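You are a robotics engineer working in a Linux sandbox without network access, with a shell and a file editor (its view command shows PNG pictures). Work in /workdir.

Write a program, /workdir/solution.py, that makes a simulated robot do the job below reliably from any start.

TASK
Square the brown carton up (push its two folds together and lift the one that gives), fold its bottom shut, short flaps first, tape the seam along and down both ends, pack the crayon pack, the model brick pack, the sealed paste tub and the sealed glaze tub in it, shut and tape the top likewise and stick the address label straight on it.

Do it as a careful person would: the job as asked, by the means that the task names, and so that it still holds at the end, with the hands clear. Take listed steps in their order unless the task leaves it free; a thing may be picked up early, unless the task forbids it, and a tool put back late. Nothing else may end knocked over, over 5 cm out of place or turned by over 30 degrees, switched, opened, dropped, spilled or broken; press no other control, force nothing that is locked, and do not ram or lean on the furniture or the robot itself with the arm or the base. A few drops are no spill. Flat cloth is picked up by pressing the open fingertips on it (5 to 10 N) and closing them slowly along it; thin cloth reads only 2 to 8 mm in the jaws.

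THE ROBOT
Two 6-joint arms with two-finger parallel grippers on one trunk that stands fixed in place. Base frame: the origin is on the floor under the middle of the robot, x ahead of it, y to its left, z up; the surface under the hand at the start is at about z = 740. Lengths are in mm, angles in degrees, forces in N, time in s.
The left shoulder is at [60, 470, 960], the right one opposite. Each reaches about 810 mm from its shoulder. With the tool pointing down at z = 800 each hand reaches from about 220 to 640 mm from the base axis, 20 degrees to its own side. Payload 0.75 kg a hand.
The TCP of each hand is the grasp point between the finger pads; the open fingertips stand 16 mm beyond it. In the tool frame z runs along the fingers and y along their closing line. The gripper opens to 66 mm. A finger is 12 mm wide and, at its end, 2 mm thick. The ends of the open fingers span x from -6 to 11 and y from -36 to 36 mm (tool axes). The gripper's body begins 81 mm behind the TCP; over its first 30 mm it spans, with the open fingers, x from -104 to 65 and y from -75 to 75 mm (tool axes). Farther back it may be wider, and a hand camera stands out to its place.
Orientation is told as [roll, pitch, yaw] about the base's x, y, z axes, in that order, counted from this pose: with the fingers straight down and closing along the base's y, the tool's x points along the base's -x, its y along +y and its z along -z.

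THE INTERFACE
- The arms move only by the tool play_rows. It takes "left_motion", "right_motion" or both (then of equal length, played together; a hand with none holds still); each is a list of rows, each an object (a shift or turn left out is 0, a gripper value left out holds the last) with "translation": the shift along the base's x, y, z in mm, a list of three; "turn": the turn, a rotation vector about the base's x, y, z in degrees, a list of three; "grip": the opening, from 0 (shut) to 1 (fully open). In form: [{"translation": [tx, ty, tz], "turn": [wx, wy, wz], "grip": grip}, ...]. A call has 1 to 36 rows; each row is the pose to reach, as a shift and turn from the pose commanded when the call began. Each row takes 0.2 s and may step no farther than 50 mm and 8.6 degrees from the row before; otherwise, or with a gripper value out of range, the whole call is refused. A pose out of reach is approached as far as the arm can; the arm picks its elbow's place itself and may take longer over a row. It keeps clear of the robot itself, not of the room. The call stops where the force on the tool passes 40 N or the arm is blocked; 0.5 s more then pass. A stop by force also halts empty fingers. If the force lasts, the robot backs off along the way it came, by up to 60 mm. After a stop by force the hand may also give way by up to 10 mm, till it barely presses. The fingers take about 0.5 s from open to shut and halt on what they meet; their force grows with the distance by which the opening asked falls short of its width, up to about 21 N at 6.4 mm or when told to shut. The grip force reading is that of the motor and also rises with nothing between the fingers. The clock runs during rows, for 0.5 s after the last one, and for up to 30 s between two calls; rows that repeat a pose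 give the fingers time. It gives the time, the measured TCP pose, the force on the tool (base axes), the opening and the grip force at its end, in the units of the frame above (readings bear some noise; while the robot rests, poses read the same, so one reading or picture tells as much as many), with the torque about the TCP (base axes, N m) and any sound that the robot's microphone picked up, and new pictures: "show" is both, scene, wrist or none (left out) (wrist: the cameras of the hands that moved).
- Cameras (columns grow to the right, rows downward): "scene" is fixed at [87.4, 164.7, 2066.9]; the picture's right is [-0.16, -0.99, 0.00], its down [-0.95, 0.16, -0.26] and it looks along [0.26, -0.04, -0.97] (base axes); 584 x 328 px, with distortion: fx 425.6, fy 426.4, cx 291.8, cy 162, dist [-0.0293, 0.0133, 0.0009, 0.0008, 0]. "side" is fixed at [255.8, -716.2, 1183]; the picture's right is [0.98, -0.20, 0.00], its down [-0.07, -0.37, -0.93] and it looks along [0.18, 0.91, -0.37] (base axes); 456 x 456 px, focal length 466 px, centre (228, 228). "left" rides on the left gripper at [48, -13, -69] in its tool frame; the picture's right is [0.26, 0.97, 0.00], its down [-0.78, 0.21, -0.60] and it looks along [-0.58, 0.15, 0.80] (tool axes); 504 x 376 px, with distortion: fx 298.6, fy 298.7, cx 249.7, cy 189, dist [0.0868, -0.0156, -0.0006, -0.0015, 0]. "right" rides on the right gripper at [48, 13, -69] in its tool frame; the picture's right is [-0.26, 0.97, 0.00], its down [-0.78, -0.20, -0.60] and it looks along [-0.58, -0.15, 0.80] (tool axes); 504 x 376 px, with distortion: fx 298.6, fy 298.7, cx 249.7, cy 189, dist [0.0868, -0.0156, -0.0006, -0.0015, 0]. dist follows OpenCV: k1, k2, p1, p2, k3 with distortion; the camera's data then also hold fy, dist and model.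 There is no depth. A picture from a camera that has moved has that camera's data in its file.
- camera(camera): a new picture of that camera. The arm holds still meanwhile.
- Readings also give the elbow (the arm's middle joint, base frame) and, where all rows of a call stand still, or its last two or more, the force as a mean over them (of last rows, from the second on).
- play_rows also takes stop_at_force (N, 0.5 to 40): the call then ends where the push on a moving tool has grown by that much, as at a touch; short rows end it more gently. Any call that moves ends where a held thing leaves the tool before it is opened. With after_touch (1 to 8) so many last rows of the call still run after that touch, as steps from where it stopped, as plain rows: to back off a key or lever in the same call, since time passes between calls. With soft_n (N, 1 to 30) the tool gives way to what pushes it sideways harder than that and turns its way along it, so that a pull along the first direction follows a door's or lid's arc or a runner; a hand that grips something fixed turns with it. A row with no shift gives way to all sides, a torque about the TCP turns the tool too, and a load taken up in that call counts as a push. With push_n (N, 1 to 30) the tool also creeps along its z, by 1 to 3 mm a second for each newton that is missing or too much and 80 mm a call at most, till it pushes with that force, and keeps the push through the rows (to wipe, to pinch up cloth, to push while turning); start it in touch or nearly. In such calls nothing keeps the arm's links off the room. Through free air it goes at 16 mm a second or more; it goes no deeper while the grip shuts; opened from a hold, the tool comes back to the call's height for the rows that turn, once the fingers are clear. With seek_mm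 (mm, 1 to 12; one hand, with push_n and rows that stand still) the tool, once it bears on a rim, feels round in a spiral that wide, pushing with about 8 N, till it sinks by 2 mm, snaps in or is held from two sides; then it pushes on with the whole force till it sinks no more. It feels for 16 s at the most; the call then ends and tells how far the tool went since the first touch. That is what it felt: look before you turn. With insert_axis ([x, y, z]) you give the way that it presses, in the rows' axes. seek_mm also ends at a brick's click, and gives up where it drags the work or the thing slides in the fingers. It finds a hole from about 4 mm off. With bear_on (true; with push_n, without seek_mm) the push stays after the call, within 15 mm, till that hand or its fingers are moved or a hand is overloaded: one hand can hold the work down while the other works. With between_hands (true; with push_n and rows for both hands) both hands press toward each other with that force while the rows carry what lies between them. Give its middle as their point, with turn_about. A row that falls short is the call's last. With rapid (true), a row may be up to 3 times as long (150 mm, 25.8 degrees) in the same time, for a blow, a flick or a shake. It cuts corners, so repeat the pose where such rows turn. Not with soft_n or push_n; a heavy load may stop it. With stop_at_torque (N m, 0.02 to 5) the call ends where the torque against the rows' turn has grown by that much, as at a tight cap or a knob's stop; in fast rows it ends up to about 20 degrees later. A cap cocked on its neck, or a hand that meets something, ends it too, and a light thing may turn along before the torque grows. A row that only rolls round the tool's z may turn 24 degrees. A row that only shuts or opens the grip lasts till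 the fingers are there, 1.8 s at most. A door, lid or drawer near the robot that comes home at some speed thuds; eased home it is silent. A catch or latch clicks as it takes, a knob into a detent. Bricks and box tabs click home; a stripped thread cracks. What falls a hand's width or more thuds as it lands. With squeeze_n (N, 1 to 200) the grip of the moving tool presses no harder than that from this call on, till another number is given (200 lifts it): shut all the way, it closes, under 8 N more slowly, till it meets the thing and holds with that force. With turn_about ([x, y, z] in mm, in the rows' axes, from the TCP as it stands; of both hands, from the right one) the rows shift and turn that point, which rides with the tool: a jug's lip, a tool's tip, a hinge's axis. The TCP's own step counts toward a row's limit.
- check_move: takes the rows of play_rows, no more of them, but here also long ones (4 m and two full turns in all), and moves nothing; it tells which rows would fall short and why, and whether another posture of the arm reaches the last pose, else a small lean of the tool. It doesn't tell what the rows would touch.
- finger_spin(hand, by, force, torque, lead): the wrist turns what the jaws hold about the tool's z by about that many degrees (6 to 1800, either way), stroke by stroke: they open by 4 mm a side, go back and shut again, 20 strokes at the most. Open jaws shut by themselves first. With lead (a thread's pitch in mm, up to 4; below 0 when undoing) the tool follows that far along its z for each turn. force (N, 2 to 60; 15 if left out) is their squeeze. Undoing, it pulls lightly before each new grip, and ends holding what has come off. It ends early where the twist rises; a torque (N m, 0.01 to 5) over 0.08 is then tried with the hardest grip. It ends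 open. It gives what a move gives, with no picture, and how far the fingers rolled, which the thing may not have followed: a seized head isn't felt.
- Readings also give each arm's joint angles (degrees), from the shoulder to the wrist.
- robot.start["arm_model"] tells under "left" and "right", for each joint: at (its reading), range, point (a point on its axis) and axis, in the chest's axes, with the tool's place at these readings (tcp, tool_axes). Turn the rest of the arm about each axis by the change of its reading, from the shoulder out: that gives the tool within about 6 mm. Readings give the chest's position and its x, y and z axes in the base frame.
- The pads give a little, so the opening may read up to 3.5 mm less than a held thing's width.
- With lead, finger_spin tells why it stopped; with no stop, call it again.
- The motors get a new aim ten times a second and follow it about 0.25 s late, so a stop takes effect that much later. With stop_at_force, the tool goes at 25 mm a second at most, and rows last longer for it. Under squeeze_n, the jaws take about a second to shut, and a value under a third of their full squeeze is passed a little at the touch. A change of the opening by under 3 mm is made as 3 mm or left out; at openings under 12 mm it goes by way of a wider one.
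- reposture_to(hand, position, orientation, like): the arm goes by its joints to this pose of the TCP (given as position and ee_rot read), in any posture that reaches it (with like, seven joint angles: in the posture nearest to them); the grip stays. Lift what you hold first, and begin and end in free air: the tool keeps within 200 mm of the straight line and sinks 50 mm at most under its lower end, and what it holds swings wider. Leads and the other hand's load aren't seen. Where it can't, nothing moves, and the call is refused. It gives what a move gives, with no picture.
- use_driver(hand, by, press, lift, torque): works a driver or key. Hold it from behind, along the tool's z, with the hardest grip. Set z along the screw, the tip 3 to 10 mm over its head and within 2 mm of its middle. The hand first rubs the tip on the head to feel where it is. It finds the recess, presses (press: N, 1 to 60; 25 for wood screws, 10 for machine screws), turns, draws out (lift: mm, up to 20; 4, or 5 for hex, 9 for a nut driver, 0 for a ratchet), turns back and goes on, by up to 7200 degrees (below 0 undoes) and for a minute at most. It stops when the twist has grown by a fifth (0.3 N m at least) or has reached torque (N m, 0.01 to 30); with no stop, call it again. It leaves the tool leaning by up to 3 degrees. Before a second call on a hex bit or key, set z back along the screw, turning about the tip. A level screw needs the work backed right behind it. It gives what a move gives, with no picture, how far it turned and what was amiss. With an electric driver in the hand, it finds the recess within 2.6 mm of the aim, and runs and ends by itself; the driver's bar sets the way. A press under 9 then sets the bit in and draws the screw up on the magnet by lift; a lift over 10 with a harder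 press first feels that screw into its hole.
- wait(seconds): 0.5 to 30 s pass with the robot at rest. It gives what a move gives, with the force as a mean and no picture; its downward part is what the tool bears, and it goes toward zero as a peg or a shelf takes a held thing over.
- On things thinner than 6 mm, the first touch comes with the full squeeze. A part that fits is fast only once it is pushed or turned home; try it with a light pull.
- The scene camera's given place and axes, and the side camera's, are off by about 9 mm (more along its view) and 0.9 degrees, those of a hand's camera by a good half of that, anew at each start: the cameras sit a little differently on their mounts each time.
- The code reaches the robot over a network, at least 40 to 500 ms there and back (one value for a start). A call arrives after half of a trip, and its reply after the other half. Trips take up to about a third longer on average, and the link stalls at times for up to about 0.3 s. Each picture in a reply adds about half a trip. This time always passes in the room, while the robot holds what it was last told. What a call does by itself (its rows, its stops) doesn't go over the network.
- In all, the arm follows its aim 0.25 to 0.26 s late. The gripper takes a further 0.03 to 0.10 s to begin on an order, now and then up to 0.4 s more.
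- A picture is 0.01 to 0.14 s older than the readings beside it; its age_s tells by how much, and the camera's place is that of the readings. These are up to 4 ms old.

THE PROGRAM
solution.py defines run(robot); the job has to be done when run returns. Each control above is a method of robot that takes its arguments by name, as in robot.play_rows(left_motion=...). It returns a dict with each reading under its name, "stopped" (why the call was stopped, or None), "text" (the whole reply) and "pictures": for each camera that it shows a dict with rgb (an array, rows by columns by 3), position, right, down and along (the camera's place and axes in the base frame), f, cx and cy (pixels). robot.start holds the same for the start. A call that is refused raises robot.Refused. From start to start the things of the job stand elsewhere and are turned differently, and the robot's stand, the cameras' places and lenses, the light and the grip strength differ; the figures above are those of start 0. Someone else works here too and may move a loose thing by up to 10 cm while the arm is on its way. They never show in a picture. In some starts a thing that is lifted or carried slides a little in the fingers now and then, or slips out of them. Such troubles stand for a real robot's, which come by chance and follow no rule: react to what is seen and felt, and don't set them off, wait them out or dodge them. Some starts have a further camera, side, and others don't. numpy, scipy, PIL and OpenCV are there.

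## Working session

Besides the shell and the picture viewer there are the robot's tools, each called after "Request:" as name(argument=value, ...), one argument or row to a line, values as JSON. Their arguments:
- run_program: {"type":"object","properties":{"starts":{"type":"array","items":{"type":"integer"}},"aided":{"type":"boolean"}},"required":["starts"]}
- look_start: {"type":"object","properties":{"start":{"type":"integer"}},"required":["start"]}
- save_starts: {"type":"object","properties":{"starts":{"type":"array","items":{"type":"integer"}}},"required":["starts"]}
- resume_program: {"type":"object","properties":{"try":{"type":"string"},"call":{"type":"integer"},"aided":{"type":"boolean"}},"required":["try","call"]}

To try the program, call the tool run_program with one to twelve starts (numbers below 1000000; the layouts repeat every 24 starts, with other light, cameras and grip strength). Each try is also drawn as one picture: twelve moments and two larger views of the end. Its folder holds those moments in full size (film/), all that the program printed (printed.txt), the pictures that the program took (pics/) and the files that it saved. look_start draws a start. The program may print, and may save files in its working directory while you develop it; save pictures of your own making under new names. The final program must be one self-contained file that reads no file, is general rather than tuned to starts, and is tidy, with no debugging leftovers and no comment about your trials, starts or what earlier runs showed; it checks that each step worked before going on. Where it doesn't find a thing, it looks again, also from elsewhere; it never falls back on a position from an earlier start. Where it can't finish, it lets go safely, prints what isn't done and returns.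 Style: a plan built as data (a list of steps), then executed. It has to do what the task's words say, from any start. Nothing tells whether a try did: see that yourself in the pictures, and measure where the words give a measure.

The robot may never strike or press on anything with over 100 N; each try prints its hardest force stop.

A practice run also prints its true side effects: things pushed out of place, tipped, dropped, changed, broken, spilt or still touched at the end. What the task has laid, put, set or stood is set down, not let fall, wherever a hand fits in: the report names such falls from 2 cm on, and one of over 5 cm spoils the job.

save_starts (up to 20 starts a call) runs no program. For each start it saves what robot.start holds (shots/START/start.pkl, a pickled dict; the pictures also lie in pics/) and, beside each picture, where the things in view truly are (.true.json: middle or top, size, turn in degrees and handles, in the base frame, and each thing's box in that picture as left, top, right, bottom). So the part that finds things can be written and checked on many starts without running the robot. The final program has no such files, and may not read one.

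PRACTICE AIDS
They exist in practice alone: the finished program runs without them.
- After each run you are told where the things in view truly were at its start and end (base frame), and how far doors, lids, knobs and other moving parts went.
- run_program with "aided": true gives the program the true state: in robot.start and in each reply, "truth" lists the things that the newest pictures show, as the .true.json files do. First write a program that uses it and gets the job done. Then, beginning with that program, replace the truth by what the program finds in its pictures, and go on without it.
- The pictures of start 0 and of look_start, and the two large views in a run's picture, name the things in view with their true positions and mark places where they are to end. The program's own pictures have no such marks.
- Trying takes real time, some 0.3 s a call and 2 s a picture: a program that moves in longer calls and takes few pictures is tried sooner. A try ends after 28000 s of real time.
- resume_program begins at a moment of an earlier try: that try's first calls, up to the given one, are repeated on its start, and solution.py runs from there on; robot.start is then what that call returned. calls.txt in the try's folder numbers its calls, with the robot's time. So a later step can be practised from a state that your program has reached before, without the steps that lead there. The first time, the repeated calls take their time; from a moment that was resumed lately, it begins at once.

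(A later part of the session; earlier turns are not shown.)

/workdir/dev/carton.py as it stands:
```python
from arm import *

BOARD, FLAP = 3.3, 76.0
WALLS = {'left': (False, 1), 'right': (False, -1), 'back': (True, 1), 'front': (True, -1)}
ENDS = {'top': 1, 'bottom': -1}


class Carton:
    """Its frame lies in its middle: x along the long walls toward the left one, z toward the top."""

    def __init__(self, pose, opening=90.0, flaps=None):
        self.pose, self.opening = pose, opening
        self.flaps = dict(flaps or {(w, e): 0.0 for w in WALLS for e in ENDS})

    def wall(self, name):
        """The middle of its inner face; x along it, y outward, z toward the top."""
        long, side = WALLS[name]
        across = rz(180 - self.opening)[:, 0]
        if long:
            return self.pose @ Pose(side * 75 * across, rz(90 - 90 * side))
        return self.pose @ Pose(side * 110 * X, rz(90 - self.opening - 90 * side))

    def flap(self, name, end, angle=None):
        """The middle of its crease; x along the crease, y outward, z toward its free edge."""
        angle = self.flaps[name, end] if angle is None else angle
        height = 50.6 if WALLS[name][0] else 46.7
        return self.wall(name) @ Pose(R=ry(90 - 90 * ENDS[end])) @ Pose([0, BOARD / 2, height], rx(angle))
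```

```bash
cd /workdir; wc -l src/*.py
```

```text
   355 src/arm.py
   118 src/carton.py
   236 src/eyes.py
   181 src/find.py
   539 src/job.py
   260 src/moves.py
    44 src/plan.py
   243 src/sight.py
    95 src/things.py
    99 src/world.py
  2170 total
```

```bash
cd /workdir; cat src/arm.py src/carton.py
```

```text
import re

import cv2
import numpy as np
from scipy.optimize import least_squares
from scipy.spatial.transform import Rotation

A = np.array
X, Y, Z = np.eye(3)
DOWN = np.diag([-1.0, 1.0, -1.0])
TABLE = 740.0


def unit(v):
    v = np.asarray(v, float)
    return v / np.linalg.norm(v)


def rx(a):
    c, s = np.cos(np.radians(a)), np.sin(np.radians(a))
    return A([[1.0, 0, 0], [0, c, -s], [0, s, c]])


def ry(a):
    c, s = np.cos(np.radians(a)), np.sin(np.radians(a))
    return A([[c, 0, s], [0, 1.0, 0], [-s, 0, c]])


def rz(a):
    c, s = np.cos(np.radians(a)), np.sin(np.radians(a))
    return A([[c, -s, 0], [s, c, 0], [0, 0, 1.0]])


def turn(w):
    return cv2.Rodrigues(np.radians(np.asarray(w, float)))[0]


def turn_of(R):
    return np.degrees(Rotation.from_matrix(R).as_rotvec())


def wrap(a, period=360.0):
    return (a + period / 2) % period - period / 2


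class Pose:
    """A place (mm) and three axes (the columns of R)."""

    def __init__(self, p=(0, 0, 0), R=None):
        self.p = np.asarray(p, float)
        self.R = np.eye(3) if R is None else R

    def __matmul__(self, other):
        return Pose(self.p + self.R @ other.p, self.R @ other.R)

    def __call__(self, points):
        return self.p + np.asarray(points, float) @ self.R.T

    def __add__(self, shift):
        return Pose(self.p + np.asarray(shift, float), self.R)

    def inv(self):
        return Pose(-self.R.T @ self.p, self.R.T)

    def toward(self, other, share):
        return Pose(self.p + (other.p - self.p) * share, turn(turn_of(other.R @ self.R.T) * share) @ self.R)

    def apart(self, other):
        return np.linalg.norm(other.p - self.p), np.linalg.norm(turn_of(other.R @ self.R.T))


def axes(z, y):
    """Tool axes with the fingers along z and the closing line as near to y as may be."""
    z = unit(z)
    y = unit(np.asarray(y, float) - z * (z @ y))
    return np.column_stack([np.cross(y, z), y, z])


def tilt(bearing, angle, roll=0):
    """Tool axes with the fingers tipped from straight down toward a bearing."""
    return rz(bearing) @ ry(-angle) @ DOWN @ rz(roll)


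def tip_at(place, R, x=2.8, y=0.0):
    """The pose that brings a point at the fingers' ends to this place."""
    return Pose(A(place, float) - R @ A([x, y, 16]), R)


def bearing_of(v):
    return np.degrees(np.arctan2(v[1], v[0]))


class Failed(Exception):
    pass


class Unreachable(Failed):
    pass


class Stopped(Failed):
    pass


LIMITS = A([[-175, 175], [-104, 70], [8, 178], [-175, 175], [-105, 126], [-175, 175]], float)
UPPER, FORE, HAND = np.hypot(60, 300), 300.0, 199.7
GIVE = A([.69, .16, .15, .7, .5, 6.0])
FRICTION, LOAD_FRICTION = A([.1, .2, .33, .22, .22, 0]), A([0, .6, 0, 0, 0, 0])


class Arm:
    def __init__(self, name):
        self.name = name
        self.side = 1.0 if name == 'right' else -1.0
        self.shoulder = A([60, -470 * self.side, 960.0])
        self.error = np.zeros(11)
        along = unit([-.5765, -.152 * self.side, .8028])
        self.mount = Pose([48.1, 12.8 * self.side, -69.7], axes(along, np.cross(along, [-.2556 * self.side, .9668, 0])))
        self.q = self.goal = self.aim = None
        self.trim, self.drift = np.zeros(6), np.zeros(6)
        self.gap = 66.0
        self.force = np.zeros(3)
        self.take(None)

    def take(self, name, carried=(), load=None, point=(2.8, 0, 16)):
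        """What the hand holds: its balls, its mass and the middle of that, and the point that it presses with (tool axes)."""
        self.holds, self.carried, self.load, self.point = name, A(carried, float).reshape(-1, 4), load, A(point, float)

    def chain(self, q):
        g = self.side
        upper = rz(g * q[0]) @ ry(q[1])
        fore = upper @ ry(q[2])
        elbow = self.shoulder + upper @ A([60, 0, 300.0])
        wrist = elbow + fore[:, 2] * FORE
        rolled = fore @ rz(g * q[3])
        R = rolled @ ry(q[4]) @ rz(g * q[5])
        joints = [g * Z, upper[:, 1], upper[:, 1], g * fore[:, 2], rolled[:, 1], g * R[:, 2]]
        return Pose(wrist + R[:, 2] * HAND, R), elbow, wrist, joints

    def solve(self, pose, near):
        w = pose.p - pose.R[:, 2] * HAND - self.shoulder
        d = np.linalg.norm(w)
        if not 60 < d < UPPER + FORE - .01:
            raise Unreachable(self.name)
        swing = np.degrees(np.arctan2(w[1], w[0]))
        lean = np.degrees(np.arctan2(np.hypot(w[0], w[1]), w[2]))
        lift = lean - np.degrees(np.arccos((UPPER ** 2 + d * d - FORE ** 2) / (2 * UPPER * d)) + np.arctan2(60, 300))
        fore = lean + np.degrees(np.arccos((FORE ** 2 + d * d - UPPER ** 2) / (2 * FORE * d)))
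        M = (rz(swing) @ ry(fore)).T @ pose.R
        bend = np.degrees(np.arccos(np.clip(M[2, 2], -1, 1)))
        roll, spin = np.degrees(np.arctan2([M[1, 2], M[2, 1]], [M[0, 2], -M[2, 0]])) * self.side
        both = [A([swing * self.side, lift, fore - lift, wrap(roll + k), s * bend, wrap(spin + k)])
                for s, k in ((1, 0), (-1, 180))]
        return min(both, key=lambda q: np.abs(q - near)[3:].sum())

    def base(self, error):
        R = turn([error[9], error[10], 0])
        return Pose(self.shoulder - R @ self.shoulder + error[6:9], R)

    def fk(self, q, error=None):
        error = self.error if error is None else error
        return self.base(error) @ self.chain(q + error[:6])[0]

    def ik(self, pose, near=None):
        near = A([0, 0, 0, 0, 60.0, 0]) if near is None else near
        return self.solve(self.base(self.error).inv() @ pose, near + self.error[:6]) - self.error[:6]

    def sag(self, q, force=np.zeros(3)):
        """How far the joints give under the arm's weight, its load and a force that it exerts."""
        tool, elbow, wrist, joints = self.chain(q)
        loads = [(-7.8 * Z, self.shoulder * .35 + elbow * .65, 1), (-7.4 * Z, elbow * .45 + wrist * .55, 2),
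                 (-6.9 * Z, tool([-15, 0, -130]), 5), (-force, tool(self.point), 5)]
        if self.load:
            loads.append((-9.81 * self.load[0] * Z, tool(self.load[1]), 5))
        pivots = A([self.shoulder, self.shoulder, elbow, wrist, wrist, wrist])
        torque = sum((np.cross(at - pivots, f) * joints).sum(1) * (np.arange(6) <= last) for f, at, last in loads)
        return GIVE * torque / 1000

    def motor_aim(self, q, force, drift=0.0):
        """What to command so that the joints get to q, drifting that way (-1 to 1) against their friction."""
        sag = self.sag(q, force)
        return self.chain(q - sag + (FRICTION + LOAD_FRICTION * np.abs(sag)) * drift + self.trim)[0]

    @property
    def pose(self):
        return self.fk(self.q)

    @property
    def target(self):
        return self.fk(self.goal)


def room(q):
    return np.minimum(q - LIMITS[:, 0], LIMITS[:, 1] - q).min()


class Rig:
    def __init__(self, robot):
        self.robot = robot
        self.L, self.R = Arm('left'), Arm('right')
        self.arms = (self.L, self.R)
        self.stopped, self.sounds = None, ''
        self.read(robot.start)
        for arm in self.arms:
            arm.goal = arm.q
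            arm.aim = arm.chain(arm.q - arm.sag(arm.q))[0]

    def read(self, reply):
        self.reply = reply
        for arm in self.arms:
            q = np.delete(A(reply[arm.name + '_joint angles'], float), 2)
            R = Rotation.from_euler('xyz', reply[arm.name + '_ee_rot'], degrees=True).as_matrix() @ DOWN
            try:
                fine = arm.solve(Pose(reply[arm.name + '_position'], R), q)
            except Unreachable:
                fine = q
            arm.q = fine if np.abs(fine - q).max() < .4 else q
            arm.gap = reply[arm.name + '_finger_gap']

    def sync(self, arm, q, force=None):
        """Command a pose outright, so that the shifts which follow start from a known one."""
        force = arm.force if force is None else force
        aim = arm.motor_aim(q, force) if np.abs(q - arm.q).max() < 12 else None
        arm.goal = q if aim else arm.q
        aim = aim or arm.motor_aim(arm.q, force)
        angles = Rotation.from_matrix(aim.R @ DOWN).as_euler('xyz', degrees=True)
        try:
            self.read(self.robot.reposture_to(hand=arm.name, position=aim.p.tolist(), orientation=angles.tolist(), like=np.insert(arm.goal, 2, 0).tolist()))
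        except self.robot.Refused:
            if not self.stopped:
                return
        arm.aim = aim

    def rows_for(self, tracks, hold, forces):
        """Each arm's joint angles, force and motor aim, from where it is on, in steps that the robot accepts."""
        count, rows = max(len(t) for t in tracks.values()), {}
        for arm, track in tracks.items():
            track = list(track) + [track[-1]] * (count + hold - len(track))
            given = np.vstack([arm.force, forces.get(arm, arm.force)])
            at = np.arange(1, len(track) + 1) / count
            rows[arm], drift = [(arm.goal, arm.force, arm.aim)], np.zeros(6)
            for q, force in zip(track, np.column_stack([np.interp(at, (0, 1), f) for f in given.T])):
                drift = np.clip(drift + (q - rows[arm][-1][0]) / .06, -1, 1)
                rows[arm].append((q, force, arm.motor_aim(q, force, drift)))
            arm.drift = np.where(drift == 0, arm.drift, drift)
        for i in range(count + hold, 0, -1):
            parts = int(max(max(A(r[i - 1][2].apart(r[i][2])) / [44, 7.8]) for r in rows.values())) + 1
            for r in rows.values():
                (q0, _, aim0), (q, force, aim) = r[i - 1:i + 1]
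                r[i:i] = [(q0 + (q - q0) * k / parts, force, aim0.toward(aim, k / parts)) for k in range(1, parts)]
        return rows

    def send(self, aims, grips=()):
        call = {}
        for arm, poses in aims.items():
            grip = {'grip': float(np.clip(grips[arm] / 66, 0, 1))} if arm in grips else {}
            call[arm.name + '_motion'] = [dict(translation=(aim.p - arm.aim.p).tolist(), turn=turn_of(aim.R @ arm.aim.R.T).tolist(), **grip) for aim in poses]
        self.read(self.robot.play_rows(**call))
        for arm, poses in aims.items():
            arm.aim = poses[-1]
        self.stopped = self.reply['stopped']
        self.sounds += ''.join(line for line in self.reply['text'].splitlines() if line.startswith('heard'))

    def take_up_friction(self, arm, track):
        """A loaded, stretched arm's friction would read as a blow if it all came within one call."""
        steps = np.diff([arm.goal] + list(track), axis=0)
        if arm.load and arm.goal[2] < 80 and (steps * steps[0] >= 0)[:, 1:3].all() and steps.any():
            self.send({arm: [arm.motor_aim(arm.goal, arm.force, .9 * np.clip(steps.sum(0) / .06, -1, 1))]})

    def play(self, tracks, grips=(), hold=0, forces=None, persist=4):
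        """tracks: each arm's joint angles, row by row; forces: what each is to exert by the end."""
        self.sounds = ''
        for arm, track in tracks.items():
            self.take_up_friction(arm, track)
        rows = self.rows_for(tracks, hold, forces or {})
        done, count = 1, len(rows[arm])
        while done < count:
            end = min(count, done + 34)
            for arm in rows:
                end = next((i for i in range(done + 1, end) if arm.aim.apart(rows[arm][i][2])[1] > 165), end)
            aims = {}
            for arm in rows:
                arm.goal, arm.force, last = rows[arm][end - 1]
                aims[arm] = [row[2] for row in rows[arm][done:end]] + [last, arm.motor_aim(arm.goal, arm.force)]
            self.send(aims, grips)
            if not self.stopped:
                done = end
            elif persist and self.false_alarm(rows):
                row = re.search(r'in row (\d+)', self.stopped)
                done = min(done + int(row[1]) - 1 if row else end, end - 1)
                for arm in rows:
                    arm.goal, arm.force, _ = rows[arm][done - 1]
                self.resume()
                persist -= 1
            else:
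                for arm in self.arms if 'measured one' in self.stopped else rows:
                    arm.force, arm.trim = np.zeros(3), np.zeros(6)
                    self.sync(arm, arm.q)
                raise Stopped(self.stopped)

    def resume(self):
        """A stop drops both arms' commands; this takes them up again, the one that presses less first and without its force."""
        for _ in range(3):
            for arm in sorted(self.arms, key=lambda arm: -arm.force[2]):
                self.sync(arm, arm.goal, arm.force * (arm.force[2] < -5))
            if not self.reply['stopped']:
                break

    def false_alarm(self, arms):
        """A flap that slides along the fingers counts as a thing lost, and a stretched arm's friction reads as a great force."""
        if 'left the tool' in self.stopped:
            return not any(arm.holds and arm.gap < 1 for arm in arms)
        return 'force on the tool' in self.stopped and any(arm.name in self.stopped and arm.q[2] < 85 for arm in arms)

    def tracks(self, paths, speed, spin):
        paths = {arm: list(p) if isinstance(p, (list, tuple)) else [p] for arm, p in paths.items()}
        legs = max(len(p) for p in paths.values())
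        paths = {arm: [arm.target] + p + [p[-1]] * (legs - len(p)) for arm, p in paths.items()}
        tracks = {arm: [arm.goal] for arm in paths}
        for i in range(legs):
            n = max(max(d / speed, a / spin) for d, a in (p[i].apart(p[i + 1]) for p in paths.values()))
            n = max(1, int(np.ceil(n * 5)))
            for arm, p in paths.items():
                for k in range(1, n + 1):
                    q = arm.ik(p[i].toward(p[i + 1], k / n), tracks[arm][-1])
                    if room(q) < 0 or np.abs(q - tracks[arm][-1]).max() > 40:
                        raise Unreachable(f'{arm.name} {q.round()}')
                    tracks[arm].append(q)
        return {arm: t[1:] for arm, t in tracks.items()}

    def move(self, paths, speed=100, spin=25, **options):
        self.play(self.tracks(paths, speed, spin), **options)

    def swing(self, goals, **options):
        """Straight in joint space."""
        n = 1
        for arm, q in goals.items():
            arm.trim = np.zeros(6)
            poses = [arm.fk(arm.goal + (q - arm.goal) * u) for u in np.linspace(0, 1, 11)]
            n = max(n, max(max(d / 30, a / 6) for d, a in (a.apart(b) for a, b in zip(poses, poses[1:]))) * 10)
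        n = int(np.ceil(n))
        self.play({arm: [arm.goal + (q - arm.goal) * k / n for k in range(1, n + 1)] for arm, q in goals.items()}, **options)

    def settle(self, *arms, tries=2, within=1.0):
        """Backs each joint off a little and comes up again from the same side, aiming off by what it missed."""
        for _ in range(tries):
            off = [arm for arm in arms if any(A(arm.pose.apart(arm.target)) > [within, .5])]
            if not off:
                break
            for arm in off:
                arm.trim = np.clip(arm.trim + arm.goal - arm.q, -2, 2)
            self.play({arm: [arm.goal - .2 * np.where(arm.drift < 0, -1, 1)] * 2 + [arm.goal] for arm in off}, hold=1)

    def grip(self, gaps, hold=3, **options):
        self.play({arm: [arm.goal] for arm in gaps}, grips=gaps, hold=hold, **options)
from arm import *

# ---------------------------------------------------------------- the carton

BOARD, FLAP = 3.3, 76.0
LENGTH, WIDTH, HEIGHT = 226.6, 156.6, 104.6
TOP, FLOOR = HEIGHT / 2, 2 * BOARD - HEIGHT / 2
WALLS = {'left': (False, 1), 'right': (False, -1), 'back': (True, 1), 'front': (True, -1)}
LONG, SHORT = ('front', 'back'), ('left', 'right')
ENDS = {'top': 1, 'bottom': -1}
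CORNERS = A([(x, y, z) for x in (-.5, .5) for y in (-.5, .5) for z in (-.5, .5)])


def border(points):
    """A face's lines, anticlockwise as seen from outside: start, end and a point within."""
    return np.stack([points, np.roll(points, -1, 0), np.broadcast_to(points.mean(0), points.shape)], 1)


class Block:
    def __init__(self, pose, size):
        self.pose, self.size = pose, A(size, float)

    @property
    def corners(self):
        return self.pose(CORNERS * self.size)

    def rim(self, spacing=12):
        """Points along its edges."""
        corners = self.corners
        edges = [(corners[i], corners[i | bit]) for i in range(8) for bit in (1, 2, 4) if not i & bit]
        return np.vstack([np.linspace(a, b, int(np.linalg.norm(b - a) / spacing) + 2) for a, b in edges])

    def distance(self, points):
        over = np.abs(self.pose.inv()(points)) - self.size / 2
        return (np.linalg.norm(np.maximum(over, 0), axis=1) + np.minimum(over.max(1), 0)).min(initial=1e3)

    @property
    def borders(self):
        """Those of its two faces across y; each face's low one comes first."""
        return np.vstack([border(self.corners[face]) for face in ([0, 4, 5, 1], [6, 2, 3, 7])])


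class Carton:
    """Its frame lies in its middle: x along the long walls toward the left one, z toward the top."""

    def __init__(self, pose, opening=90.0, flaps=None):
        self.pose, self.opening = pose, opening
        self.flaps = dict(flaps or {(w, e): 0.0 for w in WALLS for e in ENDS})

    def at(self, pose):
        return Carton(pose, self.opening, self.flaps)

    def opened(self, opening):
        """At another opening, with the front wall where it is."""
        other = Carton(self.pose, opening, self.flaps)
        return other.at(self.pose + (self.wall('front').p - other.wall('front').p))

    def turned_over(self):
        """The same carton with its ends, and its long walls, named the other way round."""
        swap = {'top': 'bottom', 'bottom': 'top', 'front': 'back', 'back': 'front'}
        return Carton(self.pose @ Pose(R=rx(180)), 180 - self.opening, {(swap.get(w, w), swap[e]): a for (w, e), a in self.flaps.items()})

    def set(self, walls, angle):
        self.flaps.update({(wall, 'top'): angle for wall in walls})

    def angles(self, walls):
        return A([self.flaps[wall, 'top'] for wall in walls])

    @property
    def corners(self):
        return np.vstack([block.corners for block in self.blocks().values()])

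    @property
    def hull(self):
        corners = self.pose.inv()(self.corners)
        return Block(self.pose @ Pose((corners.max(0) + corners.min(0)) / 2), np.ptp(corners, axis=0))

    @property
    def footprint(self):
        hull = self.hull
        return Block(hull.pose, hull.size + 400 * np.abs(hull.pose.R[2]).round())

    def wall(self, name):
        """The middle of its inner face; x along it, y outward, z toward the top."""
        long, side = WALLS[name]
        across = rz(180 - self.opening)[:, 0]
        if long:
            return self.pose @ Pose(side * 75 * across, rz(90 - 90 * side))
        return self.pose @ Pose(side * 110 * X, rz(90 - self.opening - 90 * side))

    def flap(self, name, end, angle=None):
        """The middle of its crease; x along the crease, y outward, z toward its free edge."""
        angle = self.flaps[name, end] if angle is None else angle
        height = 50.6 if name in LONG else 46.7
        return self.wall(name) @ Pose(R=ry(90 - 90 * ENDS[end])) @ Pose([0, BOARD / 2, height], rx(angle))

    def leaf(self, name, end, angle=None):
        return Block(self.flap(name, end, angle) @ Pose([0, 0, FLAP / 2]), [213.2 if name in LONG else 143.2, BOARD, FLAP])

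    def blocks(self):
        found = {}
        for name in WALLS:
            found[name] = Block(self.wall(name) @ Pose([0, BOARD / 2, 0]), [220, BOARD, 101.2] if name in LONG else [150, BOARD, 93.4])
            for end in ENDS:
                found[name, end] = self.leaf(name, end)
        return found

    def shape(self, like=None):
        """Its lines, without those along folds that lie flat in like, and the blocks that may hide them."""
        like, blocks, lines = like or self, self.blocks(), []
        for key, block in blocks.items():
            if key in WALLS:
                plain = [k for k, end in ((0, 'bottom'), (2, 'top')) if abs(like.flaps[key, end]) < 20]
                plain += [1 if key in LONG else 3] if like.opening < 20 else []
            else:
                plain = [0] if abs(like.flaps[key]) < 20 else []
            lines.append(np.delete(block.borders, plain + [4 + (4 - k) % 4 for k in plain], 0))
        return np.vstack(lines), list(blocks.values())
```

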